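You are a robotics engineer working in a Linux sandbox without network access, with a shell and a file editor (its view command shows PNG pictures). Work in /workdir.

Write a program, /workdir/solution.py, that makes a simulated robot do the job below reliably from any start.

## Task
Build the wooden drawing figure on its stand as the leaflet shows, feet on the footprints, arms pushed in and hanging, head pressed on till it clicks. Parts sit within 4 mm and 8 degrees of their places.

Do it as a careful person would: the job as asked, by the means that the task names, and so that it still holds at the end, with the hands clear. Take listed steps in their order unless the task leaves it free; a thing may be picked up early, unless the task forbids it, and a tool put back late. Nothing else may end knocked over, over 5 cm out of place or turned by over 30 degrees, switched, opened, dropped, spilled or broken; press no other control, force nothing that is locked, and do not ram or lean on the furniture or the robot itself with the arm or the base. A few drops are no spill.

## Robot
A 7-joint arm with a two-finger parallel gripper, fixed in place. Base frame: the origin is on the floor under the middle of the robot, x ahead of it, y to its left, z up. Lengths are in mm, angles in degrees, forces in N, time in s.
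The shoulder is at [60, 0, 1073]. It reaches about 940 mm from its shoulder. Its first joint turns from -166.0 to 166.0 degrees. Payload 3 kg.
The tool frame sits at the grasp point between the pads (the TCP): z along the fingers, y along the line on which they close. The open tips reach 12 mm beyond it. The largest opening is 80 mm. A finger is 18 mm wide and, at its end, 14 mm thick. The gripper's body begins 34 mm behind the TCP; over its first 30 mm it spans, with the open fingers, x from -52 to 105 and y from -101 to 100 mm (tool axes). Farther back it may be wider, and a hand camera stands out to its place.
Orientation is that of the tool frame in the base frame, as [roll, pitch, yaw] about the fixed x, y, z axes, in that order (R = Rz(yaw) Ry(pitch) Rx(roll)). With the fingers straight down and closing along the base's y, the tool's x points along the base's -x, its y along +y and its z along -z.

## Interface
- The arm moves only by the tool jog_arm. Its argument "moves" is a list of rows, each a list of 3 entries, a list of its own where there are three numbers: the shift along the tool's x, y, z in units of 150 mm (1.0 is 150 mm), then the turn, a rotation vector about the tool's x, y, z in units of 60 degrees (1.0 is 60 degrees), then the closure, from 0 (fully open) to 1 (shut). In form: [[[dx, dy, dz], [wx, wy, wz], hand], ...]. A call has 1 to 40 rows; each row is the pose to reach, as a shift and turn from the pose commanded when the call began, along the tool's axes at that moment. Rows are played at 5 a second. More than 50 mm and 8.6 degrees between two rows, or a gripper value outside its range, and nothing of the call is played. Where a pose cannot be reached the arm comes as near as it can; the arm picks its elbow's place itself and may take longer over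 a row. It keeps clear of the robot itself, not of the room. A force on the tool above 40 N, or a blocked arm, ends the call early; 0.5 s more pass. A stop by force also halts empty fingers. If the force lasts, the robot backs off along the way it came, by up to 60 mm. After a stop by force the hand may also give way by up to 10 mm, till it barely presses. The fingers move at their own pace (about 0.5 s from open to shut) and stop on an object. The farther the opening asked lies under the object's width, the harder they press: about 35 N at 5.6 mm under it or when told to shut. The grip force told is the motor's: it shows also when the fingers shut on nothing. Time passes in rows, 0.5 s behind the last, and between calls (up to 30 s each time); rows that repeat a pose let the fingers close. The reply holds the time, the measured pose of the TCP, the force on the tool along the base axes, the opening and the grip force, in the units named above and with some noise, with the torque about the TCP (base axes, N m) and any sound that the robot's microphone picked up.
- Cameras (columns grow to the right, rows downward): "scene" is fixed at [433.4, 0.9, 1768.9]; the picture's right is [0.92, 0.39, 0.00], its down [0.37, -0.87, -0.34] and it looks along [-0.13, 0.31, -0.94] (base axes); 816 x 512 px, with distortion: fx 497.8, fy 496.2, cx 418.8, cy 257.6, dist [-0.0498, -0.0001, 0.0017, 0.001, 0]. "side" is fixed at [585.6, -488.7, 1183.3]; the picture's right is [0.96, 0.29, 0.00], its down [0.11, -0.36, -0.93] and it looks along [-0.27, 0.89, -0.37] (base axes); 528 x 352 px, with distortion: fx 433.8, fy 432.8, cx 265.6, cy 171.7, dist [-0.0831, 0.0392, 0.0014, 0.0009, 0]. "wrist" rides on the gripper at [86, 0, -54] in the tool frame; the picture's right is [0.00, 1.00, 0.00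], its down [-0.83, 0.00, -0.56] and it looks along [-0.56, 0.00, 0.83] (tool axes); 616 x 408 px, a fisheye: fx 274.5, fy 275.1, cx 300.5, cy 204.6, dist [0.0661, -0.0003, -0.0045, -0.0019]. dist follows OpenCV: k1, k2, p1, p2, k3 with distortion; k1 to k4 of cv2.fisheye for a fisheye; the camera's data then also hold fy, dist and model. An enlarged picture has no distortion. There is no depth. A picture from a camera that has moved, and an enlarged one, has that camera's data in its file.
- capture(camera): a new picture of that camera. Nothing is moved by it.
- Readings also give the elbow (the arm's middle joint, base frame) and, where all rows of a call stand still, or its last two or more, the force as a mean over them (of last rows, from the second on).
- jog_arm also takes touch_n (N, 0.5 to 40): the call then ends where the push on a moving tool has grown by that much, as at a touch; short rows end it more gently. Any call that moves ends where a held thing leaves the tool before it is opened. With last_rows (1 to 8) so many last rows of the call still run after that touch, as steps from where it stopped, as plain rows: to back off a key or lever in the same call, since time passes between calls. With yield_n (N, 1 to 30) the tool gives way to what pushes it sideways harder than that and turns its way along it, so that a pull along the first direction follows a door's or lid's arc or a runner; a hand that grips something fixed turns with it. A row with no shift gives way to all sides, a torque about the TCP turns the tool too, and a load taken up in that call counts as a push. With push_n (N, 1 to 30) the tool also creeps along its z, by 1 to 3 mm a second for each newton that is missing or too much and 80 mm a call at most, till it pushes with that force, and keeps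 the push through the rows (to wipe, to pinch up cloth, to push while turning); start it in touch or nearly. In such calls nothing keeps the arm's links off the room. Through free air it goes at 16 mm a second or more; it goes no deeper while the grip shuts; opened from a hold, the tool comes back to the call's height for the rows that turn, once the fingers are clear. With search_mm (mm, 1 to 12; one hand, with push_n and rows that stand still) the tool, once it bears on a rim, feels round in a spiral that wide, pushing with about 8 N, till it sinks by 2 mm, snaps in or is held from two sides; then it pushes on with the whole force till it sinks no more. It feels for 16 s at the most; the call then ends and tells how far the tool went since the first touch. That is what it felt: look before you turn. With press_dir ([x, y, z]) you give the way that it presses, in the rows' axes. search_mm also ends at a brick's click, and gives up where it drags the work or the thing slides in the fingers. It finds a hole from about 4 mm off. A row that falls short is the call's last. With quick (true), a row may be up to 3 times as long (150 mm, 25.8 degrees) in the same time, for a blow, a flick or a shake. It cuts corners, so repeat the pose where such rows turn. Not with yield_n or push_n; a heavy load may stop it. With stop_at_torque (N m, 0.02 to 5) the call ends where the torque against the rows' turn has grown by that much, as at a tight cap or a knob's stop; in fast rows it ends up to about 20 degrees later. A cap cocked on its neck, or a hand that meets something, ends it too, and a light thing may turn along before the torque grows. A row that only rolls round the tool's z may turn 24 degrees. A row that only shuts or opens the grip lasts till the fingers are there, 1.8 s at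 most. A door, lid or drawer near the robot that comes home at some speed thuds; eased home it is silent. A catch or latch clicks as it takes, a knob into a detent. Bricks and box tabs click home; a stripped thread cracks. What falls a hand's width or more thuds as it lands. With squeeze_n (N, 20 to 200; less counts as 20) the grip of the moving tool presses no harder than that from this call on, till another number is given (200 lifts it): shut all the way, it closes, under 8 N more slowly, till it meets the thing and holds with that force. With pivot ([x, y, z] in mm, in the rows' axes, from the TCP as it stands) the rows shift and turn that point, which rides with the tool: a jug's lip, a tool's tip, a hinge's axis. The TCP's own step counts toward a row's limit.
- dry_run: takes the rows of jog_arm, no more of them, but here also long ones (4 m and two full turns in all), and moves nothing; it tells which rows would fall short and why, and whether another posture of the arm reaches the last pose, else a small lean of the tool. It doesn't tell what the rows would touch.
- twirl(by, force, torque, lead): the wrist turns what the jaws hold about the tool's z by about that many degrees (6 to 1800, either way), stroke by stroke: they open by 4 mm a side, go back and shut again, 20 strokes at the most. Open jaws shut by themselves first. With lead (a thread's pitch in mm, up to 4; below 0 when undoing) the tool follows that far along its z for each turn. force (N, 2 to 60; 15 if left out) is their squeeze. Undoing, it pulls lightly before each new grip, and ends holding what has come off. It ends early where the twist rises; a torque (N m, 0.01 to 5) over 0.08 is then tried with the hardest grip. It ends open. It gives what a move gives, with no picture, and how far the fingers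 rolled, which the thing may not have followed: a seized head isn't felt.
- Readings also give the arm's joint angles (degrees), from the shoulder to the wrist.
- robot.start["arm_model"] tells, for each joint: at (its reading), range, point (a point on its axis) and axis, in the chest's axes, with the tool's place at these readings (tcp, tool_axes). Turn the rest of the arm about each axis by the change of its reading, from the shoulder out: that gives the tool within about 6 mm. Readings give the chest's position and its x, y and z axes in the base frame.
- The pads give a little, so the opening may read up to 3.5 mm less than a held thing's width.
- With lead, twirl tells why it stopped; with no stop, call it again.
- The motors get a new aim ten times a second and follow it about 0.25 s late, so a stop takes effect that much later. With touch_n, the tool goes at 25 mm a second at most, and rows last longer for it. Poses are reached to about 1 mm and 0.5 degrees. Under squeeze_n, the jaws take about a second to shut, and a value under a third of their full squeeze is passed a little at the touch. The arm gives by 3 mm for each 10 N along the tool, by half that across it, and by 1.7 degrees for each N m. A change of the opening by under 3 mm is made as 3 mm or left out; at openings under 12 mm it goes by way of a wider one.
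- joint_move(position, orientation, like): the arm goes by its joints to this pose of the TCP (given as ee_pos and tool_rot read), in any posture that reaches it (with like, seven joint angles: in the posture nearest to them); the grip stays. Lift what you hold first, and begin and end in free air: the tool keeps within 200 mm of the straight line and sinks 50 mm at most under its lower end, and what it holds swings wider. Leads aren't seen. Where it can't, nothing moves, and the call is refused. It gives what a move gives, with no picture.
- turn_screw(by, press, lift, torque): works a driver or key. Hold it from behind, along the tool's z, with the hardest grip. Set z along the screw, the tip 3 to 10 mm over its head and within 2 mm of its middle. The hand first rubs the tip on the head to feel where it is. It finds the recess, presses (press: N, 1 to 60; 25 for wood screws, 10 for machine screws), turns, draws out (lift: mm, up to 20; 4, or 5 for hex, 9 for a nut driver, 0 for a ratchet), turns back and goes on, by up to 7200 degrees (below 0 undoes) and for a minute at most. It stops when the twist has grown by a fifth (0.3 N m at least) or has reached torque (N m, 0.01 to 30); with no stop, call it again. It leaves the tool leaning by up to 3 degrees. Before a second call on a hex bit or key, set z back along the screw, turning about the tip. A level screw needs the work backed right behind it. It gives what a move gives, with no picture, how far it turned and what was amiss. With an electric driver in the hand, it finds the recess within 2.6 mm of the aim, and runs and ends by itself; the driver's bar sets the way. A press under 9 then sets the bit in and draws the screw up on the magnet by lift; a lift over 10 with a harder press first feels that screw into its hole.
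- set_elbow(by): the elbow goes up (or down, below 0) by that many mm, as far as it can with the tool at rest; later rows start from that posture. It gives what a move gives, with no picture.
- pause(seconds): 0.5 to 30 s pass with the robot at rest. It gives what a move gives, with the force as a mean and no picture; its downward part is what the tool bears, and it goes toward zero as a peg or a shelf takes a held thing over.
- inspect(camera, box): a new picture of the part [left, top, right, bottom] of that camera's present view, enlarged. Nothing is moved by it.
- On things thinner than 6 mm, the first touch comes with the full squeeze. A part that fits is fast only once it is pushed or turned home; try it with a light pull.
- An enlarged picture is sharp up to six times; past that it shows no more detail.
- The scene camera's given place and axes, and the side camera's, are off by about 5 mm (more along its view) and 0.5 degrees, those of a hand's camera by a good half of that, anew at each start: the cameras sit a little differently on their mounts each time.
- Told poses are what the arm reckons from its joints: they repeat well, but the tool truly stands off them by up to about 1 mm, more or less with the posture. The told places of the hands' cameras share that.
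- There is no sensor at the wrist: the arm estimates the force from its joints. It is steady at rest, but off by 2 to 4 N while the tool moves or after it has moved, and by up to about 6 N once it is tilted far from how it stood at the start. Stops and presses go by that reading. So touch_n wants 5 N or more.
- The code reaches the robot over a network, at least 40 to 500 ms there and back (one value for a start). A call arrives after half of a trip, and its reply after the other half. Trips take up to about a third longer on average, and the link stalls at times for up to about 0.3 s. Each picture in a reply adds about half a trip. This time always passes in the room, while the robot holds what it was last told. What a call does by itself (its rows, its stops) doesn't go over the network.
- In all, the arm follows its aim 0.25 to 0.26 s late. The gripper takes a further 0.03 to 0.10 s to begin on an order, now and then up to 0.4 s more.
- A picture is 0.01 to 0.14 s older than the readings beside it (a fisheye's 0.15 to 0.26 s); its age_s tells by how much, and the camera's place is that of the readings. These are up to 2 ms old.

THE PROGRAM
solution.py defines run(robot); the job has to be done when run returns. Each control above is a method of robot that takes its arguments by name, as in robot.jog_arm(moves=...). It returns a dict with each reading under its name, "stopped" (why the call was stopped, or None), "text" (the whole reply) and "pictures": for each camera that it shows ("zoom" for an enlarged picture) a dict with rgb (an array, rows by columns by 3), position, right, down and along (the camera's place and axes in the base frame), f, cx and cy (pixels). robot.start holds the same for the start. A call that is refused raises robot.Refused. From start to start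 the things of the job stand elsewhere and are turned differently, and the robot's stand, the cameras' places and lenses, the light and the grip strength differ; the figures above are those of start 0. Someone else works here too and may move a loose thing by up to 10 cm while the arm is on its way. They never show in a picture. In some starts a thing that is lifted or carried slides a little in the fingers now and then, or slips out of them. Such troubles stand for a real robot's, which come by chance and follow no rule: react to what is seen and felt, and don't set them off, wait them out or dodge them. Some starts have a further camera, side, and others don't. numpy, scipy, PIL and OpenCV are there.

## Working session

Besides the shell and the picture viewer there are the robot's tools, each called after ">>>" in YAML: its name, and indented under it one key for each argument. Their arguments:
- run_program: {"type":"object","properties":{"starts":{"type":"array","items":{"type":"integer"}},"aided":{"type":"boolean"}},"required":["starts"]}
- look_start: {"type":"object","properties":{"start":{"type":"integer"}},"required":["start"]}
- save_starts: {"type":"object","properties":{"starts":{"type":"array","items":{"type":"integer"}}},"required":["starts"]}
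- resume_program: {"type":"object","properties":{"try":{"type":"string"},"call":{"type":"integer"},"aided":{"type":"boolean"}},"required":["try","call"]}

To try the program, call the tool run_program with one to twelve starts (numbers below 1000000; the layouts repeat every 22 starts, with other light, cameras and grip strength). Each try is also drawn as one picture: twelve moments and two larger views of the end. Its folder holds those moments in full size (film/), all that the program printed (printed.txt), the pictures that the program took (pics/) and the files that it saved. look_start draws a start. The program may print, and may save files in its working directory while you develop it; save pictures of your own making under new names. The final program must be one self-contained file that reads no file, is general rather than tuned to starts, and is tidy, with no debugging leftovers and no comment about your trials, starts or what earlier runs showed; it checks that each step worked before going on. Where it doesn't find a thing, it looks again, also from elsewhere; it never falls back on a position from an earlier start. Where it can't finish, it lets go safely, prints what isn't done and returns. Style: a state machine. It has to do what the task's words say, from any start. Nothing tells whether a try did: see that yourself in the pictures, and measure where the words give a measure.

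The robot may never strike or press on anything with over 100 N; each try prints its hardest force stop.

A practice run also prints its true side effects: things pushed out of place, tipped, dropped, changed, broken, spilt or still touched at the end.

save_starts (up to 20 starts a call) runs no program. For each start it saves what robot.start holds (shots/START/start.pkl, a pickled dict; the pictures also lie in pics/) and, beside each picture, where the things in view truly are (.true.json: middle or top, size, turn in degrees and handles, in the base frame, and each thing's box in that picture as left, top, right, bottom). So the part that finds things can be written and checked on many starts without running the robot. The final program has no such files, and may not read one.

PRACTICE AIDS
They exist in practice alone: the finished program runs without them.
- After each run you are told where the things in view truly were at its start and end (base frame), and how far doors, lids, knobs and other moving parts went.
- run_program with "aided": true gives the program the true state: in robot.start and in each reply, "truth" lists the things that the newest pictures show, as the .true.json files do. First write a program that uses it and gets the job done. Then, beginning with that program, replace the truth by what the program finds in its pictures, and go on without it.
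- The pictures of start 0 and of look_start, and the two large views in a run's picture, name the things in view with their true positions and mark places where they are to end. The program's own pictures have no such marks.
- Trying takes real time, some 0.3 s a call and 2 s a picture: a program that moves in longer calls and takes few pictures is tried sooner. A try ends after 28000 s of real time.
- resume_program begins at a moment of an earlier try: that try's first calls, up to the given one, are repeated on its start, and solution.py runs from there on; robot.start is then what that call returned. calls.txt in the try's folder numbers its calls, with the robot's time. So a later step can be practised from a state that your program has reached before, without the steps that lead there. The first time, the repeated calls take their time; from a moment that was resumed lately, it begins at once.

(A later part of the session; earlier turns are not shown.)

```bash
cd /workdir; cat src/h_job.py
```

```text
# ---------------------------------------------------------------------------------------------------- the job

class Job:
    """The state machine. A state does one step, checks it and returns the next state; trouble leads to `recover`."""

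    def __init__(self, robot):
        self.robot, self.hand, self.room = robot, Hand(robot), Room()
        self.pilot, self.chain = Pilot(self.hand, self.room), self.hand.chain
        self.plan = None
        self.zones, self.way_back = [], []
        self.at_figure = self.clicked = False
        self.counts, self.collisions, self.replans = Counter(), 0, 0

    def run(self):
        state = self.find_stand
        while state:
            try:
                state = state()
            except Trouble as trouble:
                print(f"{state.__name__}: {trouble}")
                state = self.after_trouble(state, trouble)

    def count(self, event):
        """Counts an event at this stage of the figure, and tells how often it came before."""
        self.counts[event, len(self.room.built)] += 1
        return self.counts[event, len(self.room.built)] - 1

    def so_far(self, event):
        return self.counts[event, len(self.room.built)]

    def gives_up(self):
        return self.so_far("setback") > MOST_SETBACKS or self.collisions > MOST_COLLISIONS

    def facing(self, point):
        """The azimuth from which to look at a point: from the robot, and from a little elsewhere after setbacks."""
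        return azimuth_of(-point) + (0, 12, -12)[self.so_far("setback") % 3]

    def look_again(self, point):
        """Notes that the place round a point, or the board there, is to be surveyed."""
        near = [board.T[:3, 3] for board in self.room.boards if np.linalg.norm(board.T[:2, 3] - point[:2]) < 110]
        centre = near[0] if near else np.r_[point[:2], self.room.table_height + 9]
        if all(np.linalg.norm(centre - zone) > 100 for zone in self.zones):
            self.zones.append(centre)

    def tool_at_goal(self, out=0.0):
        """The tool pose that has the held part so many mm short of its goal."""
        return moved(self.plan.goal.T @ invert(self.hand.load.T), self.plan.goal.out * out)

    # ------------------------------------------------------------------------------------------------ finding

    def find_stand(self):
        hand, room = self.hand, self.room
        hand.slide(moved(hand.at, Z * max(0, START_HEIGHT - hand.at[2, 3])))
        azimuth = (None, 20, 70, -30, 120, -80)[self.count("look round") % 6]
        views = []
        if azimuth is not None:
            spot = 480 * heading(azimuth) + Z * room.table_height
            views = self.pilot.views(spot + lathe((0, 420)), (azimuth + 180, 72, 500))
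        for view in views + [View(self.robot.capture(camera="scene")["pictures"]["scene"], np.ones(3))]:
            centre = view.on_plane(view.centre[None], room.table_height)[0]
            room.stand = find_stand([view], room.table_height, centre, 600)
            if room.stand:
                return self.map_table
        raise Trouble("the stand is not in sight")

    def map_table(self):
        """Finds the leaflet, the boards and the table's edge, and how the hand camera sits on its mount."""
        room, centre = self.room, self.room.stand.T[:3, 3]
        facing, wide = self.facing(centre), []
        for aside in (-250, 0, 250):
            spot = centre + heading(facing + 90) * aside
            wide += self.pilot.views(spot + lathe((0, 420)), (facing - aside / 10, 72, 500))
        stand = wide and find_stand(wide, room.table_height, centre, 150)
        leaflet = stand and find_leaflet(wide, room.table_height, centre)
        if not leaflet:
            raise Trouble("the stand and the leaflet are not both in sight")
        room.stand, room.leaflet, centre = stand, leaflet, stand.T[:3, 3]
        sights = ((0, 85, 300), (110, 65, 230), (50, 60, 200), (0, 45, 200), (-100, 60, 210), (-50, 80, 240))
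        close = self.pilot.views(centre + lathe((0, 75)), *[(facing + a, e, d) for a, e, d in sights])
        mount, fit = fit_mount(close + wide, stand.T)
        if fit.support < SURE_SUPPORT or len(close) < 4:
            raise Trouble("the footprints do not show clearly")
        self.hand.mount, room.stand.T, room.table_height = mount, fit.T, fit.T[2, 3] + stand.shape.low[2]
        room.leaflet = find_leaflet(wide, room.table_height, centre) or leaflet
        room.boards = find_boards(wide, room.table_height, centre, 520, room.leaflet)
        room.table = TableTop(wide, room.table_height, centre, room.boards + [room.stand])
        for board in sorted(room.boards, key=lambda board: -board.T[:3, 3] @ room.leaflet.T[:3, 0]):
            self.look_again(board.T[:3, 3])
        return self.choose

    def survey(self):
        """Finds the things round the next place on the list, from five sides."""
        room, centre = self.room, self.zones.pop(0)
        sights = [(self.facing(centre) + a, e, 450) for a, e in ((-75, 58), (-20, 52), (0, 85), (30, 55), (85, 60))]
        views = self.pilot.views(centre + lathe((-15, 215), (45, 215)), *sights)
        if len(views) < 3:
            raise Trouble("a place on the table cannot be seen from enough sides")
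        for board in find_boards(views, room.table_height, centre, 200, room.leaflet):
            room.boards = [board] + [b for b in room.boards if np.linalg.norm(b.middle - board.middle) > 200]
            room.hanger = find_hanger(views, board) or room.hanger
        wanted = [slot.kind for slot in SLOTS.values() if slot.name not in room.built]
        found, strays = find_parts(views, room, centre, 290, wanted)
        for part in room.loose:
            if (np.linalg.norm(part.middle - centre) > 200 and all(overlap(part, other) < 0.1 for other in found)
                    and sum(other.kind == part.kind for other in found) < wanted.count(part.kind)):
                found.append(part)
        room.loose = found
        room.clutter = np.vstack([room.clutter[np.linalg.norm(room.clutter - centre, axis=1) > 290],
                                  strays[np.linalg.norm(strays - centre, axis=1) < 220]])
        return self.choose

    def search(self):
        """Picks the next place to look for a missing part: round the stand, on the boards, then on the rest of the
        table. Once its slot is checked, too: the part may have come along with its carrier."""
        room, slot = self.room, self.room.open_slots()[0]
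        if self.so_far("search") == 1 and slot.carriers and not self.count("slot check"):
            room.built[slot.name] = Thing(slot.kind, room.seat(slot))
            return self.check
        spots = apply(room.leaflet.T, grid((-175, 175, -600, 600), (-120, -330), (9,)))
        spots = spots[(room.table.depth(spots) > -60) & (np.linalg.norm(spots[:, :2], axis=1) < 900)]
        places = [thing.T[:3, 3] for thing in [room.stand] + room.boards] + list(spots)
        searches = self.count("search")
        if searches >= 2 * len(places):
            return self.finish
        self.look_again(places[searches % len(places)])
        return self.survey

    def find_figure(self):
        """Finds the stand again, with all that is built on it."""
        room, centre = self.room, self.room.stand.T[:3, 3]
        sights = [(self.facing(centre) + a, e, 520) for a, e in ((-50, 60), (0, 75), (50, 60))]
        views = self.pilot.views(centre + lathe((0, 190), (150, 150)), *sights)
        T = find_figure(views, room) if views else None
        if T is None:
            raise Trouble("the stand is not in sight")
        change = T @ invert(room.stand.T)
        if np.linalg.norm((T - room.stand.T)[:3, 3]) > 2.5 or angle_between(T[:3, 0], room.stand.T[:3, 0]) > 3:
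            for thing in [room.stand, *room.built.values()]:
                thing.T = change @ thing.T
        self.at_figure = False
        return self.replan if self.hand.load else self.check

    # ------------------------------------------------------------------------------------------------ taking

    def wants_touch_up(self, slot):
        """Whether a built part is too far off its seat; a leg that carries other parts is left alone for longer."""
        if slot.kind == "head" and not self.clicked:
            return True
        carries = any(slot.name in SLOTS[name].carriers for name in self.room.built)
        most_spin = 2.5 if slot.kind != "lower leg" else 6 if carries else 4
        return not self.room.sits_within(slot, 3 if carries else 2.2, most_spin)

    def choose(self):
        """Plans the next move: a touch-up of a built part, else the next part in the leaflet's order."""
        room, slots = self.room, self.room.open_slots()
        if self.zones:
            return self.survey
        room.slack = 2 if self.so_far("no grip") else 0
        for slot in (SLOTS[name] for name in room.built):
            if self.wants_touch_up(slot) and self.count(f"touch up the {slot.name}") < 3:
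                if slot.kind == "head":
                    return self.press_head
                self.plan = plan_touch_up(room, self.chain, slot)
                if self.plan:
                    return self.approach
        if not slots:
            return self.finish
        parts = [part for part in room.loose if part.kind == slots[0].kind]
        if not parts:
            return self.search
        self.plan = plan_step(room, self.chain, slots)
        if (not self.plan or self.plan.awkward) and self.so_far("detour") < 10:
            bearable = self.plan if self.plan and self.plan.cost < HOPELESS_COST else None
            self.plan = plan_detour(room, self.chain, slots, bearable) or self.plan
            if self.plan and not self.plan.goal.slot:
                self.count("detour")
        if not self.plan and room.slack and (resorts := self.count("last resort")) < 9:
            self.plan = plan_last_resort(room, self.chain, slots[0].kind, resorts % 3 < 2)
        if not self.plan:
            self.count("no grip")
            self.look_again(parts[0].middle)
            raise Trouble(f"the {slots[0].kind} cannot be gripped where it is")
        return self.approach

    def locate(self, part, views):
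        """Measures the part that is about to be gripped."""
        loose, goal = part in self.room.loose, self.plan.goal
        fit = measure_loose(views, self.room, part) if loose else measure_built(views, self.room, goal.slot, False)
        if fit.support < (FAIR_SUPPORT if loose else LEAST_SUPPORT):
            self.look_again(part.middle)
            raise Trouble(f"the {part.kind} is not where it was")
        if not loose:
            goal.T = moved(goal.T, (fit.T - part.T)[:3, 3])
        turned, part.T = rotation_vector(fit.T[:3, :3] @ part.T[:3, :3].T), fit.T
        if np.linalg.norm(turned) > 20:
            raise Trouble(f"the {part.kind} lies otherwise than it seemed")

    def approach(self):
        """Comes up to the part with open jaws, and measures it on the way. Wood where none was calls for a survey."""
        hand, room, part, grip = self.hand, self.room, self.plan.part, self.plan.grip
        hand.set_gap(grip.opening)
        if not self.pilot.travel(approach(grip.on(part), grip.overhead)[-1], like=grip.q):
            raise Trouble(f"there is no clear way to the {part.kind}")
        views = [hand.photograph(part.middle + lathe((0, 130)))]
        if part in room.loose:
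            self.locate(part, views)
            if shows_strays(views[0], room) and not self.count("strays"):
                self.look_again(part.middle)
                return self.survey
        self.way_back = [hand.at]
        if hand.slide(backed(grip.on(part), LAST_LOOK), 5, touch=15):
            self.look_again(part.middle)
            raise Collision(f"the hand met something on the way to the {part.kind}")
        self.locate(part, views + [hand.photograph(part.corners)])
        return self.reach_in

    def reach_in(self):
        """Takes the fingers gently to their place at the part."""
        hand, room, part, grip = self.hand, self.room, self.plan.part, self.plan.grip
        tool = grip.on(part)
        above = room.headroom(apply(tool, np.vstack(hand_pieces(grip.opening)))).min()
        tool = moved(tool, Z * max(0, -GROUND_GRACE - above))
        clearance = Clearance(room, self.chain, part, room.slack + 2.5)
        if clearance.of_hand(approach(tool, False)[:3], grip.opening).min() < 0:
            raise Trouble(f"there is less room round the {part.kind} than it seemed")
        self.way_back.append(backed(tool, LAST_LOOK))
        hand.slide(backed(tool, LAST_LOOK))
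        if hand.slide(backed(tool, 10), 5, touch=10) or hand.slide(tool, 2.5, touch=10):
            if np.linalg.norm((hand.at - tool)[:3, 3]) > 2.5:
                self.look_again(part.middle)
                raise Trouble(f"the fingers met something on the way to the {part.kind}")
            hand.slide(backed(hand.at, 1))
        return self.take if grip.width else self.nudge

    def nudge(self):
        """Pushes the part out of a tight place, and comes back the same way."""
        hand, plan = self.hand, self.plan
        self.room.shunned.append(hand.at)
        self.way_back.append(hand.at)
        hand.slide(moved(hand.at, plan.exit[0]), 10, touch=8)
        self.go_back()
        plan.part.T = plan.goal.T
        self.look_again(plan.part.middle)
        return self.find_figure

    def take(self):
        """Grips the part, and lifts it out unless it is only to be touched up."""
        hand, room, part, grip, tool = self.hand, self.room, self.plan.part, self.plan.grip, self.hand.at
        hold = invert(tool) @ turn(Z, grip.twist, tool[:3, 3]) @ part.T
        hand.set_gap(0)
        if not max(grip.width - 5, EMPTY_GAP) < hand.gap < max(grip.width + 3, grip.opening - 16):
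            self.look_again(part.middle)
            raise Trouble(f"the jaws did not close on the {part.kind}")
        hand.load, self.replans = Thing(part.kind, hold), 0
        if part not in room.loose:
            return self.set_right
        room.loose.remove(part)
        self.way_back = [moved(tool, by) for by in self.plan.exit[::-1]]
        self.go_back()
        return self.carry

    # ------------------------------------------------------------------------------------------------ joining

    def carry(self):
        if not self.pilot.travel(self.tool_at_goal(self.plan.goal.standoff), like=self.plan.q):
            raise Trouble("there is no clear way to the part's place")
        return self.check_hold

    def measure_hold(self):
        """Measures the part in the jaws, and tells how far it is from where it was thought to be."""
        hand = self.hand
        view, part = hand.photograph(hand.carried().corners, of_load=True), hand.carried()
        fit = measure_held(view, self.room, hand.at, part)
        if fit.support >= LEAST_SUPPORT:
            hand.load.T = invert(hand.at) @ fit.T
        if self.plan.goal.slot and fit.support < (SURE_SUPPORT if part.kind == "arm" else FAIR_SUPPORT):
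< truncated lines 279-324 >
... held part goes onto, and moves the goal along. Of two carriers one may be hidden."""
        room, goal = self.room, self.plan.goal
        fits = {room.built[name]: measure_built(views, room, SLOTS[name], False) for name in goal.slot.carriers}
        fits = fits or {room.stand: measure_footprints(views, room)}
        clearest = max(fits, key=lambda thing: fits[thing].seen)
        change = (fits[clearest].T - clearest.T)[:3, 3]
        for thing, fit in fits.items():
            hidden = fit.seen < 25 and thing is not clearest
            if fit.support < LEAST_SUPPORT and not hidden:
                raise Trouble(f"the {thing.kind} is not where it was")
            thing.T = moved(thing.T, change) if hidden else fit.T
        goal.T = room.seat(goal.slot) @ turn(goal.slot.axis, goal.spin)

    def align(self):
        """Looks past the held part at its seat, from afar and then from near by."""
        hand, room, goal = self.hand, self.room, self.plan.goal
        target = np.vstack([room.built[name].skin for name in goal.slot.carriers] or
                           [apply(room.stand.T, points) for points in FOOTPRINTS])
        near = some(target[np.linalg.norm(target - goal.T[:3, 3], axis=1) < 60], 150)
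        self.at_figure, self.way_back, views = True, [hand.at], []
        for height, count in ((goal.standoff, 1), (goal.slot.travel + 12, 2)):
            hub, spots = self.sights(near, height, count)
            hand.slide(hub)
            self.way_back[1:] = [hub]
            for spot in spots:
                hand.slide(spot)
                views.append(hand.photograph(target))
                if spot is spots[-1] and count > 1:
                    self.measure_hold()
                hand.slide(hub)
            if views:
                self.measure_seat(views)
        if not views:
            raise Trouble("the part's seat cannot be seen")
        return self.push_in if goal.slot.kind == "arm" else self.set_on

    def tool_at_joint(self, by):
        """The tool pose, with the attitude that it has now, that has the held part's joint at its goal, shifted."""
        hand, goal = self.hand, self.plan.goal
        return moved(hand.at, apply(goal.T, goal.slot.joint) + by - apply(hand.carried().T, goal.slot.joint))

    def tries_at_peg(self):
        """Brings the part just short of its peg or hole, first at the measured place and then all round it, starting
        along the camera's line of sight; gives the tool's seated pose for each try."""
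        hand, goal = self.hand, self.plan.goal
        across = axes(goal.out, (hand.at @ CAMERA - goal.T)[:3, 3])
        for hop in [0 * Z] + [across @ heading(angle) * 2 for angle in (0, 180, 60, 240, 120, 300)]:
            hand.slide(moved(self.tool_at_goal(goal.slot.travel + 12), hop), 10)
            if hop.any() and self.measure_hold() > 3.5:
                raise Trouble(f"the {goal.slot.name} has slid in the jaws")
            for out in (7.5, 3):
                hand.slide(self.tool_at_joint(hop + goal.out * (goal.slot.travel + out)), 2.5)
            yield self.tool_at_joint(hop)
            hand.slide(self.tool_at_joint(hop + goal.out * (goal.slot.travel + 5)), 3)
        raise Trouble(f"the {goal.slot.name} missed its peg")

    def press(self, seated, force):
        """Goes down till this force is felt, and tells how far above its seated pose the tool is then."""
        gap = self.hand.gap
        if not self.hand.slide(moved(seated, -Z * (4 + 0.5 * force)), 2, touch=force):
            raise Trouble("nothing was felt where the seat should be")
        if abs(self.hand.gap - gap) > 1.5:
            raise Trouble("the part gave way in the jaws")
        return (self.hand.at - seated)[2, 3]

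    def set_on(self):
        """Lowers the part onto its peg. The head stays half way down, to be pressed on later."""
        goal = self.plan.goal
        for seated in self.tries_at_peg():
            height = self.press(seated, 7)
            if height < goal.slot.travel - 3:
                break
        if goal.slot.kind == "head":
            goal.T, self.clicked = moved(goal.T, Z * height), False
        elif height > 2.5:
            self.press(seated, 14)
        return self.release

    def press_head(self):
        """Presses on the head's crown with the shut fingertips till it clicks."""
        hand, room, slot = self.hand, self.room, SLOTS["head"]
        head = room.built["head"]
        crown = apply(head.T, Z * (head.shape.high[2] + FINGER_REACH))
        tools = np.array([pose(crown + 35 * Z, axes(-Z, heading(azimuth))) for azimuth in range(0, 360, 30)])
        strain = self.chain.postures(tools, lambda q: np.zeros(len(q)))[1]
        hand.set_gap(1)
        if not self.pilot.travel(*tools[np.argsort(strain)]):
            raise Trouble("there is no clear way to the head")
        self.at_figure, self.way_back = True, [hand.at]
        fit = measure_built([hand.photograph(head.corners)], room, slot)
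        if fit.support < LEAST_SUPPORT or np.linalg.norm((fit.T - head.T)[:3, 3]) > 6:
            raise Trouble("the head is not where it was")
        touching = pose(crown, hand.at[:3, :3])
        hand.slide(moved(touching, 5 * Z), 10)
        for force in (24, 30):
            hand.slide(moved(touching, -Z * (room.misfit(slot)[0] + 0.5 * force)), 1, touch=force)
            self.clicked |= "snap" in hand.heard or "click" in hand.heard
            if self.clicked:
                break
        self.go_back()
        return self.check

    def lean(self):
        """How far the chest stands back from the arm that is put in."""
        chest = self.room.built["chest block"]
        fit = measure_lean(self.hand.photograph(chest.corners), self.room)
        if fit.support < LEAST_SUPPORT:
            raise Trouble("the chest cannot be watched from here")
        return (chest.middle - Thing(chest.kind, fit.T).middle) @ self.plan.goal.out

    def tool_at_depth(self, depth):
        """The tool pose, straight on from the present one, that has the held arm's peg so deep in its hole."""
        out, at = self.plan.goal.out, self.hand.at
        return moved(at, out * ((self.tool_at_joint(out * (self.plan.goal.slot.travel - depth)) - at)[:3, 3] @ out))

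    def ease_in(self, depth, upright):
        """Takes the peg to this depth, then dips and lifts it till the chest has slipped back over it to `upright`.
        Tells how far the chest still stands back."""
        tool, out = self.tool_at_depth(depth), self.plan.goal.out
        pivot = (tool @ self.hand.load.T)[:3, 3] + 13 * out
        for lift in (0, -1.7, -3.4, 0.8, 2.5, 4.2, 2.5, 0.8, -0.8, -2.5, 0):
            self.hand.slide(turn(np.cross(Z, out), lift, pivot) @ tool, 1, touch=8)
            lean = self.lean() - upright
            if lean < 1.2:
                break
        return lean

    def push_in(self):
        """Works an arm's peg into the chest. The figure gives way too lightly to be felt, so it is watched.
        A peg that has entered is never drawn out again: it would take the chest along."""
        goal, part = self.plan.goal, self.plan.part
        for _ in self.tries_at_peg():
            upright = self.lean()
            if self.ease_in(5.5, upright) < 2.2:
                break
        self.room.built[goal.slot.name], part.T = part, goal.T
        for depth in (10.5, 15):
            lean = self.ease_in(depth, upright)
            if lean > 4:
                self.hand.slide(self.tool_at_depth(depth - lean), 1, touch=8)
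                return self.release
        return self.seat_arm(self.tool_at_depth(goal.slot.travel))

    def seat_arm(self, seated):
        """Wiggles an arm a little past its seat, and turns the chest by it till that faces squarely ahead."""
        hand, goal, chest = self.hand, self.plan.goal, self.room.built["chest block"]
        twist = self.room.misfit(SLOTS["chest block"])[1]
        square = turn(Z, -twist, chest.T[:3, 3])
        way = line(hand.at, moved(seated, goal.out * -2.5), 0.5)[-32:]
        hand.trace([moved(tool, Z * math.sin(i * math.pi / 4)) for i, tool in enumerate(way)], touch=8)
        if abs(twist) > 2:
            hand.slide(turn(Z, -math.copysign(TWIST_PLAY, twist), chest.T[:3, 3]) @ square @ seated, 2, touch=8)
        hand.slide(square @ seated, 2, touch=8)
        goal.T, chest.T = square @ goal.T, square @ chest.T
        return self.release

    def set_right(self):
        """Turns a built part to its place and pushes it home."""
        hand, goal = self.hand, self.plan.goal
        seated = self.tool_at_goal()
        hand.slide(moved(seated, goal.out * max(0, (hand.carried().T - goal.T)[:3, 3] @ goal.out)), 3, touch=12)
        if goal.slot.kind == "arm":
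            return self.seat_arm(seated)
        self.press(seated, 7)
        return self.release

    def set_down(self):
        """Lowers the part till it is felt to rest, or till the hand's body is just above the ground."""
        hand = self.hand
        self.way_back = [hand.at]
        spare = self.room.headroom(apply(self.tool_at_goal(), np.vstack(hand_pieces(hand.gap, 0.5)[6:]))).min()
        hand.slide(self.tool_at_goal(8), 10, touch=10)
        hand.slide(self.tool_at_goal(-min(12, spare)), 1.5, touch=6)
        return self.release

    def release(self):
        hand, room, goal = self.hand, self.room, self.plan.goal
        if goal.slot:
            room.built[goal.slot.name] = Thing(goal.slot.kind, goal.T @ turn(goal.slot.axis, -goal.spin))
        else:
            room.loose.append(hand.carried())
            self.look_again(goal.T[:3, 3])
        self.way_back = [backed(hand.at, BACK_OFF)]
        hand.set_gap(max(self.plan.grip.width, hand.gap) + RELEASE_PLAY)
        hand.wait(1)
        self.go_back()
        return self.finish if self.gives_up() else self.check

    def check(self):
        """Measures the built parts from two or three corners. One that is missed at two looks counts as loose."""
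        room, centre = self.room, self.room.stand.T[:3, 3]
        self.at_figure = True
        if room.built:
            points = np.vstack([part.corners for part in room.built.values()])
            corners = azimuth_of(room.stand.T[:3, 0]) + np.arange(45, 360, 90)
            corners = sorted(corners, key=lambda a: angle_between(heading(a), heading(self.facing(centre))))
            has_arm = any(part.kind == "arm" for part in room.built.values())
            distance, elevation = 200 + 0.45 * np.ptp(points[:, 2]), 35 + 8 * (self.so_far("setback") % 2)
            levels = np.arange(centre[2] + 50, points[:, 2].max() + 30, 110)
            bands = [points[np.abs(points[:, 2] - level) < 60] for level in levels]
            bands = [band for band in bands if len(band)]
            groups = [self.pilot.views(points, (a, elevation, distance), details=bands) for a in corners[:2 + has_arm]]
            groups = [group for group in groups if group]
            if len(groups) < 2:
                raise Trouble("the figure cannot be seen from enough sides")
            reconcile(groups, room)
            fits = {name: measure_built(sum(groups, []), room, SLOTS[name]) for name in room.built}
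            missing = [name for name, fit in fits.items() if fit.support < LEAST_SUPPORT and fit.seen > 20]
            if missing and self.count("missing") % 2 == 0:
                raise Trouble(f"the {missing[0]} is not to be seen in its place")
            for name, fit in fits.items():
                room.built[name].T = fit.T
                if name in missing or any(carrier not in room.built for carrier in SLOTS[name].carriers):
                    del room.built[name]
                    self.look_again(centre)
        self.at_figure = False
        return self.choose

    # ------------------------------------------------------------------------------------------------ trouble

    def after_trouble(self, state, trouble):
        """Notes the tool pose that went wrong, and picks the state that deals with it."""
        if state in (self.approach, self.reach_in, self.take):
            self.room.shunned.append(self.plan.grip.on(self.plan.part))
        elif self.hand.load:
            self.room.shunned.append(self.tool_at_goal())
        self.count("setback")
        self.collisions += isinstance(trouble, Collision)
        if state == self.finish:
            return self.finish if self.count("finish") < 2 else None
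        may_put_down = self.hand.load and self.gives_up() and self.count("put down") < 3
        return self.recover if may_put_down or not self.gives_up() else self.finish

    def go_back(self):
        """Takes the hand back into free air."""
        while self.way_back:
            self.hand.slide(self.way_back.pop(), 15)

    def recover(self):
        """Gets the hand clear, then goes on from what it holds and from a new look at the place."""
        hand, room = self.hand, self.room
        if not room.table:
            return self.find_stand
        if hand.load:
            hand.wait(1)
        if hand.load and self.plan.part in room.built.values():
            return self.release
        lost = hand.closure == 1 and not hand.load
        if lost:
            self.look_again(hand.at[:3, 3])
            if hand.gap > EMPTY_GAP:
                hand.set_gap(max(self.plan.grip.opening, hand.gap + 5))
            slot = self.plan.goal.slot
            if self.at_figure and slot and slot.name not in room.built:
                room.built[slot.name] = Thing(slot.kind, room.seat(slot))
        self.go_back()
        if not hand.load:
            hand.set_gap(80 if hand.closure == 1 else hand.gap)
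        if self.at_figure or lost:
            return self.find_figure
        return self.replan if hand.load else self.choose

    def finish(self):
        """Lets go of what is still held, gets clear, and tells what is not done."""
        hand, room = self.hand, self.room
        self.go_back()
        if hand.load:
            ground = room.ground(hand.at[None, :3, 3])[0]
            hand.slide(moved(hand.at, Z * (ground - hand.carried().corners[:, 2].min() - 4)), 10, touch=6)
            self.way_back = [backed(hand.at, BACK_OFF)]
            hand.set_gap(hand.gap + RELEASE_PLAY)
            self.go_back()
        self.pilot.travel(moved(hand.at, Z * 60))
        return None

    def report(self):
        faults = []
        for name, slot in SLOTS.items():
            if name not in self.room.built:
                faults.append(f"the {name} is not on the figure")
            elif not self.room.sits_within(slot, 4, 8):
                faults.append(f"the {name} does not sit right")
            elif slot.kind == "head" and not self.clicked:
                faults.append("the head has not clicked")
        print("Not done: " + "; ".join(faults) + "." if faults else "The figure is built.")


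def run(robot):
    job = Job(robot)
    job.run()
    job.report()
```

```bash
cd /workdir; sed -n 279,325p src/h_job.py; grep -n "def find_figure" -A32 src/e_tell.py src/d_find.py src/e_room.py
```

```text
            raise Trouble(f"the {part.kind} cannot be made out in the jaws")
        return np.linalg.norm(hand.carried().corners - part.corners, axis=1).max()

    def plans_as_held(self, goals, slack):
        grip = replace(self.plan.grip, T=invert(self.hand.load.T))
        return Planner(self.room, self.chain, self.plan.part, slack).placings([grip], goals)

    def check_hold(self):
        """Measures the part in the jaws, and whether the hand still has room at its goal."""
        if not self.plan.grip.by_peg:
            self.measure_hold()
        if not self.plans_as_held([self.plan.goal], 2):
            raise Trouble(f"the {self.hand.load.kind} sits otherwise in the jaws than planned")
        self.hand.slide(self.tool_at_goal(self.plan.goal.standoff))
        return self.align if self.plan.goal.slot else self.set_down

    def replan(self):
        """Finds a goal for the part as it is held; after several tries, a place to put it down for a new grip."""
        room, plans = self.room, []
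        self.replans += 1
        if self.plan.goal.slot and self.replans <= 2 and not self.gives_up():
            for slot in sorted(room.open_slots(), key=lambda slot: slot is not self.plan.goal.slot):
                if slot.kind == self.hand.load.kind and not plans:
                    plans = self.plans_as_held(slot_goals(room, slot), 1)
        hanging = Thing(self.hand.load.kind, pose(self.hand.at[:3, 3], axes(-Z, X)) @ self.hand.load.T)
        for part, lift in product((self.plan.part, hanging), (0, 4, 8, 16)):
            plans = plans or self.plans_as_held(rest_goals(room, part, lift), 1)
        if not plans or self.replans > MOST_SETBACKS:
            return self.finish
        self.plan = plans[0]
        return self.carry

    def sights(self, target, height, count):
        """Poses round the way in, so far short of the goal, from which the camera sees most of the target."""
        hub, clearance = self.tool_at_goal(height), Clearance(self.room, self.chain)
        asides = [0 * Z] + [aside for far in (30, 45, 65) for aside in ring(self.plan.goal.out, far, 12)]
        spots = np.array([moved(hub, aside) for aside in asides])
        merit, chosen = share_in_sight(spots, target, self.hand.gap, self.hand.load.pieces), []
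        for i in np.argsort(np.linalg.norm(asides, axis=1) / 300 - merit):
            apart = all(np.linalg.norm((spots[i] - other)[:3, 3]) > 45 for other in chosen)
            if merit[i] > 0.2 and len(chosen) < count and apart and self.pilot.can_slide(clearance, hub, spots[i], 3):
                chosen.append(spots[i])
        return hub, chosen

    def measure_seat(self, views):
        """Measures what the held part goes onto, and moves the goal along. Of two carriers one may be hidden."""
        room, goal = self.room, self.plan.goal
src/e_tell.py:93:def find_figure(views, room):
src/e_tell.py-94-    """The pose of the stand, with what is built on it, after it may have been moved; or None."""
src/e_tell.py-95-    stand = find_stand(views, room.table_height, room.stand.T[:3, 3], 150)
src/e_tell.py-96-    if not stand or not room.built:
src/e_tell.py-97-        return stand and stand.T
src/e_tell.py-98-    pieces = [apply(invert(room.stand.T), piece) for part in room.built.values() for piece in part.pieces]
src/e_tell.py-99-    upright, weight = pose(stand.T[:3, 3], room.stand.T[:3, :3]), doubt((3, 3, 0.01), (0.001, 0.001, 10))
src/e_tell.py-100-    upright[2, 3] = room.stand.T[2, 3]
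src/e_tell.py-101-    fit = best_fit(lambda T, reaches: fit_pose(views, pieces, T, weight, reaches), upright,
src/e_tell.py-102-                   [upright @ turn(Z, yaw) for yaw in range(20, 360, 20)])
src/e_tell.py-103-    if fit.support > LEAST_SUPPORT:
src/e_tell.py-104-        return fit.T
src/e_tell.py-105-    return stand.T if np.linalg.norm((stand.T - room.stand.T)[:2, 3]) > 4 else room.stand.T
```

```bash
cd /workdir; cat src/g_plan.py
```

```text
# ---------------------------------------------------------------------------------------------------- planning

@dataclass(eq=False)
class Grip:
    """A way to take a part: the tool's pose in the part's frame, the width held, the opening and the arm's posture.

    With a `twist` the jaws come askew and turn a lying part square as they close. With `overhead` the hand comes
    down from above rather than along its fingers. With `by_peg` the jaws hide what tells an arm's pose.
    """
    T: np.ndarray
    width: float
    opening: float
    cost: float = 0
    twist: float = 0
    by_peg: bool = False
    overhead: bool = False
    q: np.ndarray = None

    def on(self, part):
        """The tool's pose at which the jaws close."""
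        tool = part.T @ self.T
        return turn(Z, self.twist, tool[:3, 3]) @ tool if self.twist else tool


@dataclass(eq=False)
class Goal:
    """Where a part is to go: into a slot, turned by `spin` about its peg, or (with no slot) to rest at T.

    `watched` are groups of points that the hand camera should have in sight there.
    """
    T: np.ndarray
    cost: float = 0
    slot: Slot = None
    spin: float = 0
    standoff: float = 50
    watched: tuple = ()

    @property
    def out(self):
        return self.T[:3, :3] @ self.slot.axis if self.slot else Z


@dataclass(eq=False)
class Plan:
    """How a part gets to its goal: the grip, the shifts that lift it out, and the arm's posture at the goal."""
    part: Thing
    grip: Grip
    goal: Goal
    q: np.ndarray
    cost: float
    exit: list = ()

    @property
    def awkward(self):
        """Whether an arm would have to go in raised high, or out of the camera's sight."""
        return self.part.kind == "arm" and self.cost > AWKWARD_COST


def lean_of(tools):
    return np.degrees(np.arccos(np.clip(-tools[..., 2, 2], -1, 1)))


def approach(tools, overhead):
    """The poses that lead to a grip, from the grip outwards."""
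    near = [backed(tools, back) for back in (0, 20, LAST_LOOK)]
    return near + [moved(near[-1], Z * far) if overhead else backed(near[-1], far) for far in (25, 50, 75, 100)]


def blindness(grips, goal):
    """For each grip, the cost of what the hand camera would not see of the goal's watched points."""
    tools, gap = goal.T @ np.array([grip.T for grip in grips]), np.mean([grip.width for grip in grips])
    shares = np.reshape([share_in_sight(tools, points, gap) for points in goal.watched], (-1, len(grips)))
    return 4 * ramp(shares, 0.8, 0.3).sum(0)


def slot_goals(room, slot):
    """The ways in which a part can go into a slot. An arm is best let go when it nearly hangs."""
    seat = room.seat(slot)
    if slot.kind == "arm":
        spins = np.outer((0, 10, 17, 25, 35, 45, 60, 75, 90), (1, -1)).ravel()[1:]
        watched = apply(seat, np.vstack(SHAPES["arm"].pieces[:2])[::13]), some(room.built["chest block"].skin, 40)
        return [Goal(seat @ turn(slot.axis, spin), abs(spin) / 40, slot, spin, 70, watched) for spin in spins]
    spins = range(0, 360, 15 if slot.kind in ROUND else 360 if slot.kind == "lower leg" else 180)
    top = max([part.corners[:, 2].max() for part in room.built.values()] + [seat[2, 3] + slot.travel])
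    return [Goal(seat @ turn(slot.axis, spin), 0, slot, spin, top - seat[2, 3] + 35) for spin in spins]


def rest_goals(room, part, lift=0, attitudes=None):
    """Free, level places to put a part down, `lift` mm above the ground, in one of these (rotation, cost); by default
    best standing, else the way it lay."""
    spots = np.column_stack([grid(*[np.arange(-600, 601, 25)] * 2) + room.stand.T[:2, 3], np.zeros(49 ** 2)])
    spots[:, 2] = room.ground(spots)
    reach = part.shape.radius if part.kind == "arm" else 40
    level = np.ptp(room.ground(spots[:, None] + lathe((0, reach))[::5]), axis=1) < 1
    handy = np.abs(np.linalg.norm(spots[:, :2], axis=1) - 550) < 150
    safe = (room.table.depth(spots) > 80) & (room.table.smooth_round(spots) > 0.6 * reach)
    spots = spots[level & handy & safe & (room.headroom(spots + 200 * Z) > 190)]
    space = cKDTree(room.obstacles(part)[:, :2]).query(spots[:, :2])[0]
    merit = np.minimum(space, 140) - 0.1 * np.linalg.norm(spots - part.middle, axis=1)
    merit[space < reach + 15] = -np.inf
    attitudes = attitudes or [(part.T[:3, :3], 3)] + [(np.eye(3), 0)] * (part.kind not in ("head", "arm"))
    goals = []
    while len(goals) < 12 * max(5, 3 * len(attitudes)) and np.isfinite(merit).any():
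        spot = spots[merit.argmax()]
        for R, cost in attitudes:
            T = pose(R=R)
            T = moved(T, -np.r_[apply(T, part.shape.middle)[:2], apply(T, part.shape.corners)[:, 2].min()])
            goals += [Goal(moved(H @ T, spot + lift * Z), cost + (140 - merit.max()) / 50) for H in headings(0, 30)]
        merit[np.linalg.norm(spots - spot, axis=1) < 90] = -np.inf
    return goals


class Planner:
    """Chooses how to grip a part so that the hand is clear of all things both where it takes it and where it goes."""

    def __init__(self, room, chain, part, slack=0.0):
        self.room, self.chain, self.part = room, chain, part
        self.clearance, self.skin = Clearance(room, chain, part, room.slack + slack), Cloud(part.shape.skin)

    def price(self, ways, comfort):
        """The cost and the posture for candidates whose hand passes these (tool poses, gaps); the first is the end."""
        space = np.full(len(ways[0][0]), 99.0)
        for tools, gaps in ways:
            rows = space >= 0
            space[rows] = np.minimum(space[rows], self.clearance.of_hand(tools[rows], gaps[rows]))
        cost, postures = np.full(len(space), np.inf), np.zeros((len(space), 7))
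        rows = np.flatnonzero(space >= 0)
        if len(rows):
            q, strain = self.chain.postures(ways[0][0][rows], lambda q: 9 * ramp(self.clearance.of_links(q), 25, 0))
            for tools, _ in ways[::2]:
                passed, reached = self.chain.solve(tools[rows], q, ease=False, steps=10)
                roomy = np.minimum(passed - self.chain.low, self.chain.high - passed).min(1) > 7
                strain[~reached | ~roomy | (self.clearance.of_links(passed) < 5)] = np.inf
            cost[rows], postures[rows] = 0.3 * strain + ramp(space[rows], comfort, 0) ** 2, q
        for failed in self.room.shunned:
            cost += ramp(np.linalg.norm((ways[0][0] - failed)[:, :3] * [60, 60, 60, 1], axis=(1, 2)), 50, 10)
        return cost, postures

    def candidates(self, twists, sites):
        """All grips with about level jaws, from above or from the side, the cheapest first."""
        part, grips = self.part, []
        leans, depths = np.arange(-130, 131, 10), (3, 5.5, 8)
        tips = np.array([turn(Y, lean) @ pose(R=axes(-Z, X)) @ shift(z=-depth) for lean in leans for depth in depths])
        shallow = np.tile([0.05, 0, 0.25], len(leans))
        end_on = 0.5 * ramp(np.abs(np.repeat(leans, len(depths)) + 58), 35, 15)
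        for site in sites or GRIP_SITES[part.kind]:
            hand = np.vstack(hand_pieces(site.width + 9))
            for spin in site.spins or azimuth_of(part.T[2, :3]) + np.arange(0, 360, 15):
                poses = shift(site.aside, 0, site.height) @ turn(Z, spin) @ turn(X, site.skew) @ tips
                tools = part.T @ poses
                roll, lean = np.abs(tools[:, 2, 1]), lean_of(tools)
                costs = site.cost + shallow + end_on + (lean / 60) ** 2 + 2 * roll
                rows = np.flatnonzero((roll < 0.4) & (lean < 95))
                rows = rows[self.room.headroom(apply(tools[rows], hand)).min(1) >= 0]
                for twist in twists:
                    span = round((site.width + 22 * abs(heading(twist)[1])) / heading(twist)[0])
                    grips += [Grip(poses[i], site.width, span + play, costs[i] + cost + abs(twist) / 30, twist,
                                   site.aside > 0) for i in rows for play, cost in ((16, 0), (9, 0.5))]
        return sorted(grips, key=lambda grip: grip.cost)

    def suits(self, grip):
        """Whether the hand meets the part with its pads alone."""
        entry = invert(self.part.T) @ grip.on(self.part)
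        checks = [(grip.T, grip.width + RELEASE_PLAY)] + [(entry, grip.opening)] * bool(grip.twist)
        return (all(self.skin.from_hand([backed(T, back) for back in (0, 12, 25)], gap, 0.6).min() >= 0
                    for T, gap in checks) and self.skin.from_hand(grip.T, grip.width + 1.5, 0).min() >= 0)

    def grips(self, enough=70, twists=(0,), sites=None):
        """Grips that the hand can get to."""
        candidates, found = self.candidates(twists, sites), []
        for first in range(0, len(candidates), 150):
            batch = np.array(candidates[first:first + 150])
            tools, gaps = np.array([g.on(self.part) for g in batch]), np.array([g.opening for g in batch])
            rows = np.flatnonzero(self.clearance.of_hand(tools, gaps) >= 0)
            rows = rows[np.array([self.suits(grip) for grip in batch[rows]], bool)]
            for overhead in (False, True):
                costs, postures = self.price([(way, gaps[rows]) for way in approach(tools[rows], overhead)], 14)
                found += [replace(grip, cost=grip.cost + cost, overhead=overhead, q=q)
                          for grip, cost, q in zip(batch[rows], costs, postures) if np.isfinite(cost)]
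                rows = rows[np.isinf(costs)]
            if len(found) >= enough:
                break
        return found

    def placings(self, grips, goals, enough=25):
        """Plans that take the part with one of the grips to one of the goals, the cheapest first."""
        pairs = [(grip, goal) for grip in grips for goal in goals]
        if not pairs:
            return []
        tools = np.array([goal.T @ grip.T for grip, goal in pairs])
        costs = np.array([grip.cost + goal.cost for grip, goal in pairs]) + (lean_of(tools) / 70) ** 2
        costs += np.transpose([blindness(grips, goal) for goal in goals]).ravel()
        order = [i for i in np.argsort(costs) if lean_of(tools[i]) < 100]
        plans = []
        for first in range(0, len(order), 100):
            rows = order[first:first + 100]
            ends, widths = tools[rows], np.array([pairs[i][0].width for i in rows])
            lifts = np.array([pose(pairs[i][1].out * pairs[i][1].standoff) - np.eye(4) for i in rows])
            ways = [(backed(ends, back), widths + RELEASE_PLAY) for back in (0, 20, 45, 60, BACK_OFF)]
            ways += [(ends + lifts * share, widths) for share in (0.12, 0.3, 0.6, 1)]
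            plans += [Plan(self.part, *pairs[i], q, costs[i] + cost)
                      for i, cost, q in zip(rows, *self.price(ways, 5)) if np.isfinite(cost)]
            if len(plans) >= enough:
                break
        return sorted(plans, key=lambda plan: plan.cost)

    def exit(self, grip):
        """Shifts that take the gripped part from its place into free air, round what is above it; or None."""
        start, hold, shape = grip.on(self.part), invert(grip.T), self.part.shape
        turning = [turn(Z, grip.twist * share, start[:3, 3]) @ self.part.T for share in np.linspace(0, 1, 6)]
        space = self.clearance.of_load(turning, shape)
        least = min(2, space[0] - 1)
        asides = [0 * X] + [heading(azimuth) * far for far in (40, 90) for azimuth in range(0, 360, 45)]
        for rise, aside in product((20, 4), asides) if space.min() >= least else ():
            corners = [0 * Z, rise * Z, rise * Z + aside]
            way = np.concatenate([line(moved(start, a), moved(start, b)) for a, b in zip(corners, corners[1:])])
            tools = np.concatenate([way, [moved(way[-1], Z * z) for z in range(30, 181, 10)]])
            hand, load = self.clearance.of_hand(tools, grip.width), self.clearance.of_load(tools @ hold, shape)
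            if hand.min() >= 0 and load.min() >= least:
                tight = np.flatnonzero(np.minimum(hand, load)[len(way):] < TRANSIT_MARGIN)
                shifts = corners[1:] * bool(aside.any()) + [corners[-1] + Z * (40 + 10 * max(tight, default=-1))]
                poses = [moved(start, by) for by in shifts]
                if self.chain.solve(poses, [grip.q] * len(poses), ease=False, steps=15)[1].all():
                    return shifts
        return None

    def carry(self, grips, goals):
        """The cheapest plan that lifts the part and takes it to one of the goals; or None."""
        while plans := self.placings(grips, goals):
            for plan in plans:
                if plan.grip in grips:
                    plan.exit = self.exit(plan.grip)
                    if plan.exit:
                        return plan
                    grips = [grip for grip in grips if grip is not plan.grip]
        return None


def plan_step(room, chain, slots, look_ahead=True):
    """The plan for the next of these slots; of a pair, the one that also leaves a good way for the other part."""
    parts = [part for part in room.loose if part.kind == slots[0].kind]
    options = []
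    for part in parts:
        planner = Planner(room, chain, part)
        grips = planner.grips()
        options += [plan for plan in (planner.carry(grips, slot_goals(room, slot)) for slot in slots) if plan]

    def rank(plan):
        cost = plan.cost + 20 * plan.awkward
        if look_ahead and len(slots) > 1 and len(parts) > 1:
            second = plan_step(room.after(plan), chain, [slot for slot in slots if slot is not plan.goal.slot], False)
            cost += min(second.cost, 12) if second else 12
        return cost

    return min(options, key=rank, default=None)


def twists_for(part):
    """The angles by which the jaws may come askew to a part."""
    most = MOST_TWIST.get(part.kind, 0) * (abs(part.T[2, 2]) < 0.5)
    return range(-most, most + 1, 15)


def turn_overs(room, planner):
    """Plans that take an arm by its raised peg and lay it on either side, its hand touching down first."""
    grips, plans = planner.grips(sites=ARM_PEG_SITES), []
    for side in (1, -1):
        attitudes = [(axes((peg_rise, side, rise), X).T, 8 * (peg_rise + 0.2) + 20 * rise)
                     for peg_rise in (-0.2, 0.05, 0.35) for rise in (0.1, 0.17, 0.24, 0.32)]
        plans.append(planner.carry(grips, rest_goals(room, planner.part, 0, attitudes)))
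    return sorted(filter(None, plans), key=lambda plan: plan.cost)


def detours(room, chain, kind):
    """Plans that put a part of this kind, or else one that is in its way, down elsewhere."""
    wanted = [part for part in room.loose if part.kind == kind]
    distances = {part: min(np.linalg.norm(part.middle - other.middle) for other in wanted) for part in room.loose}
    for part in sorted((part for part in room.loose if distances[part] < 140), key=distances.get):
        planner = Planner(room, chain, part)
        if part.kind == kind == "arm" and part.T[2, 0] > 0.3:
            yield from turn_overs(room, planner)
        grips, goals = planner.grips(25, twists_for(part)), rest_goals(room, part)
        while plan := planner.carry(grips, goals):
            yield plan
            goals = [goal for goal in goals if np.trace(goal.T[:3, :3].T @ plan.goal.T[:3, :3]) < 1.5]


def plan_detour(room, chain, slots, fallback):
    """The first detour after which one of the slots is easily filled; else the fallback, or the first detour after
    which one can be filled at all; or None."""
    for plan in detours(room, chain, slots[0].kind):
        step = plan_step(room.after(plan), chain, slots, False)
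        if step and not step.awkward:
            return plan
        fallback = fallback or step and plan
    return fallback


def sliding(part, touch):
    """The poses that a part takes, every 5 mm, as a fingertip goes on from a touch; till it slips off."""
    shape, T, ahead = part.shape, part.T, touch[:3, 0]
    spread = apply(T, shape.inside)[:, :2].var(0).sum()
    for far in range(5, max(NUDGE_LENGTHS) + 1, 5):
        x, y, z = apply(invert(touch) @ T, shape.skin).T
        x[(np.abs(y) > 7) | (z > 12)] = np.inf
        met = x < x.min() + 1
        inward = -T[:3, :3] @ shape.normals[met].sum(0) * [1, 1, 0]
        if x.min() > far or inward @ ahead <= 0.7 * np.linalg.norm(inward):
            return
        centre, force = apply(T, shape.inside.mean(0)), unit(inward) + 0.4 * ahead
        lever = apply(T, shape.skin[met].mean(0)) - centre
        spin = np.cross(lever, force)[2] / spread
        amount = (far - x.min()) * (ahead @ inward) / ((force + spin * np.cross(Z, lever)) @ inward)
        T = moved(turn(Z, math.degrees(amount * spin), centre) @ T, amount * force)
        yield T


def pushes(room, part):
    """Straight pushes, low down, that take a part into nothing and not near the table's edge. Each is a frame at
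    the first touch, with x ahead, the length pushed and the part's pose after it."""
    shape, skin = part.shape, part.skin[part.skin[:, 2] < part.skin[:, 2].min() + 25]
    rims = [board.skin[board.skin[:, 2] < board.T[2, 3] - 4] for board in room.boards]
    things = np.vstack([room.obstacles(part), *rims])
    things = things[np.linalg.norm(things - part.middle, axis=1) < shape.radius + max(NUDGE_LENGTHS)]

    def safety(T):
        near = apply(invert(T), things)
        near = near[np.all((near > shape.low - 2) & (near < shape.high + 2), 1)]
        inland = room.table.depth(apply(T, [shape.middle]))
        return np.array([shape.distance(near)[0].min(initial=2), inland.min(initial=70)])

    least = safety(part.T) - 2
    for frame in headings(0, 15):
        ahead, across, _ = (skin @ frame[:3, :3]).T
        for lane in np.linspace(across.min(), across.max(), int(np.ptp(across) / 14) + 2):
            first = np.argmin(ahead + 1e3 * (np.abs(across - lane) > 7))
            touch = frame @ shift(ahead[first], lane, skin[first, 2])
            poses = list(takewhile(lambda T: np.all(safety(T) >= least), sliding(part, touch)))
            for length in {min(length, 5 * len(poses)) for length in NUDGE_LENGTHS if len(poses) > 2}:
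                yield touch, length, poses[length // 5 - 1]


class Nudger(Planner):
    """Chooses how to push a part with the fingertips to where it can be gripped."""

    def __init__(self, room, chain, part):
        super().__init__(room, chain, part)
        self.samples = self.candidates(twists_for(part), None)[:800]

    def wrist_room(self, tools):
        """A rough measure of the room and the reach that the wrist has to spare at these poses."""
        flange, along = backed(tools, WRIST_BACK)[:, :3, 3], tools[:, :3, 2]
        inward = self.chain.point[1] - flange
        aside = inward - along * np.sum(inward * along, 1, keepdims=True)
        wrist = flange + WRIST_ASIDE * aside / np.linalg.norm(aside, axis=1, keepdims=True)
        inward = self.chain.point[1] - wrist
        balls = ((flange, 60), (wrist, 85), (wrist + inward / 6, 95), (wrist + inward / 3, 95))
        space = [self.clearance.tree.query(centre, distance_upper_bound=150)[0] - radius for centre, radius in balls]
        return np.min([WRIST_REACH - np.linalg.norm(inward, axis=1), *space], 0) / 3

    def ease(self, T):
        """About how much room the best grips would have, with the part at this pose."""
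        tools = T @ invert(self.part.T) @ np.array([grip.on(self.part) for grip in self.samples])
        space, gaps = self.wrist_room(tools).clip(-15, 15), np.array([grip.opening for grip in self.samples])
        rows = space > -15
        space[rows] = np.minimum(space[rows], self.clearance.of_hand(tools[rows], gaps[rows]))
        return np.sort(space)[-12:].mean()

    def course(self, touch, length, gap, options):
        """For each option, the tool's poses at a push's start, at the touched point, half way and at the end. An
        option is the hand's yaw, lean and roll, and how far short of the touch and how high its fingertip starts.
        Of the open hand, the lower finger pushes."""
        *_, roll, run_up, lift = options.T
        attitudes = Rotation.from_euler("ZYX", options[:, :3] + 180 * Y, degrees=True).as_matrix()
        fingers = np.sign(roll) * (gap / 2 + 7) * (gap > NUDGE_GAP)
        tools = np.array([pose(touch[:3, 3], R) @ shift(0, -y, -FINGER_REACH) for R, y in zip(attitudes, fingers)])
        course = [moved(tools, np.outer(far, touch[:3, 0])) for far in (-run_up, 0, length / 2 - 4, length - 8)]
        above = np.min([self.room.headroom(apply(way, np.vstack(hand_pieces(gap)))) for way in course], (0, 2))
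        return [moved(way, np.outer(lift - above, Z)) for way in course]

    def margins(self, course, gap):
        """The least of the robot's room on each course, its gap to the part at first, and how fully it meets it."""
        (start, met, half, end), to_part = course, invert(self.part.T)
        margin = np.min([self.wrist_room(start), self.wrist_room(end), self.skin.from_hand(to_part @ start, gap, 0.4),
                         -2 - self.skin.from_hand(to_part @ met, gap, 0)], 0)
        for tools in (start, half, end, backed(start, 25), backed(start, 70)):
            rows = margin > -8
            margin[rows] = np.minimum(margin[rows], self.clearance.of_hand(tools[rows], gap))
        return margin

    def push(self, touch, length, goal, gap):
        """A plan for this push, from options that are narrowed down to those with the widest margins; or None."""
        low, high = np.array([[-270, -60, -35, 10, -GROUND_GRACE], [270, 60, 35, 24, 6]])
        chance = np.random.default_rng(0)
        options = chance.uniform(low, high, (400, 5))
        for spread, least in ((0.07, -8), (0.035, -5), (0.02, -2), (0, 0)):
            course = self.course(touch, length, gap, options)
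            margin = self.margins(course, gap)
            if margin.max() < least:
                return None
            best = np.argsort(-margin)[:20]
            nearby = np.repeat(options[best], 7, 0) + spread * (high - low) * chance.normal(size=(7 * len(best), 5))
            options = np.vstack([options[best], nearby.clip(low, high)])
        starts, *passed = (way[best[margin[best] >= 0]] for way in course)
        ways = [(tools, np.full(len(starts), gap)) for tools in approach(starts, False) + passed]
        costs, postures = self.price(ways, 10)
        if costs.min() > 2.5:
            return None
        best = costs.argmin()
        grip = Grip(invert(self.part.T) @ starts[best], 0, gap, q=postures[best])
        return Plan(self.part, grip, goal, grip.q, goal.cost, [(passed[-1] - starts)[best, :3, 3]])

    def frees(self, plan):
        """Whether the part can be lifted from where a plan leaves it."""
        room = self.room.after(plan)
        planner = Planner(room, self.chain, room.loose[-1])
        return any(planner.exit(grip) for grip in planner.grips(10, twists_for(self.part))[:10])

    def plan(self):
        """The best push that frees the part, else the one that brings it nearest to that; or None."""
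        if not self.samples:
            return None
        options = [(touch, length, Goal(T, length / 40 - self.ease(T)))
                   for touch, length, T in pushes(self.room, self.part)]
        options.sort(key=lambda option: option[2].cost)
        feasible = filter(None, (self.push(*option, gap) for option, gap in product(options, (NUDGE_GAP, 80))))
        fallback = None
        for plan in islice(feasible, 6):
            if self.frees(plan):
                return plan
            fallback = fallback or plan
        return fallback


def plan_last_resort(room, chain, kind, nudge_first):
    """A nudge for a part of this kind or any detour, in the hope of a better grip afterwards; or None."""
    nudges = filter(None, (Nudger(room, chain, part).plan() for part in room.loose if part.kind == kind))
    first, second = (nudges, detours(room, chain, kind))[::1 if nudge_first else -1]
    return next(first, None) or next(second, None)


def plan_touch_up(room, chain, slot):
    """A plan that takes a built part where it sits and sets it right; or None. An arm serves to turn the chest."""
    arms = [arm for arm in STEPS[-1] if arm.name in room.built and slot.name in arm.carriers]
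    for handle in arms + [slot]:
        planner = Planner(room, chain, room.built[handle.name])
        plans = planner.placings(planner.grips(120), [Goal(room.seat(handle), slot=handle, standoff=0)])
        if plans:
            return plans[0]
    return None
```

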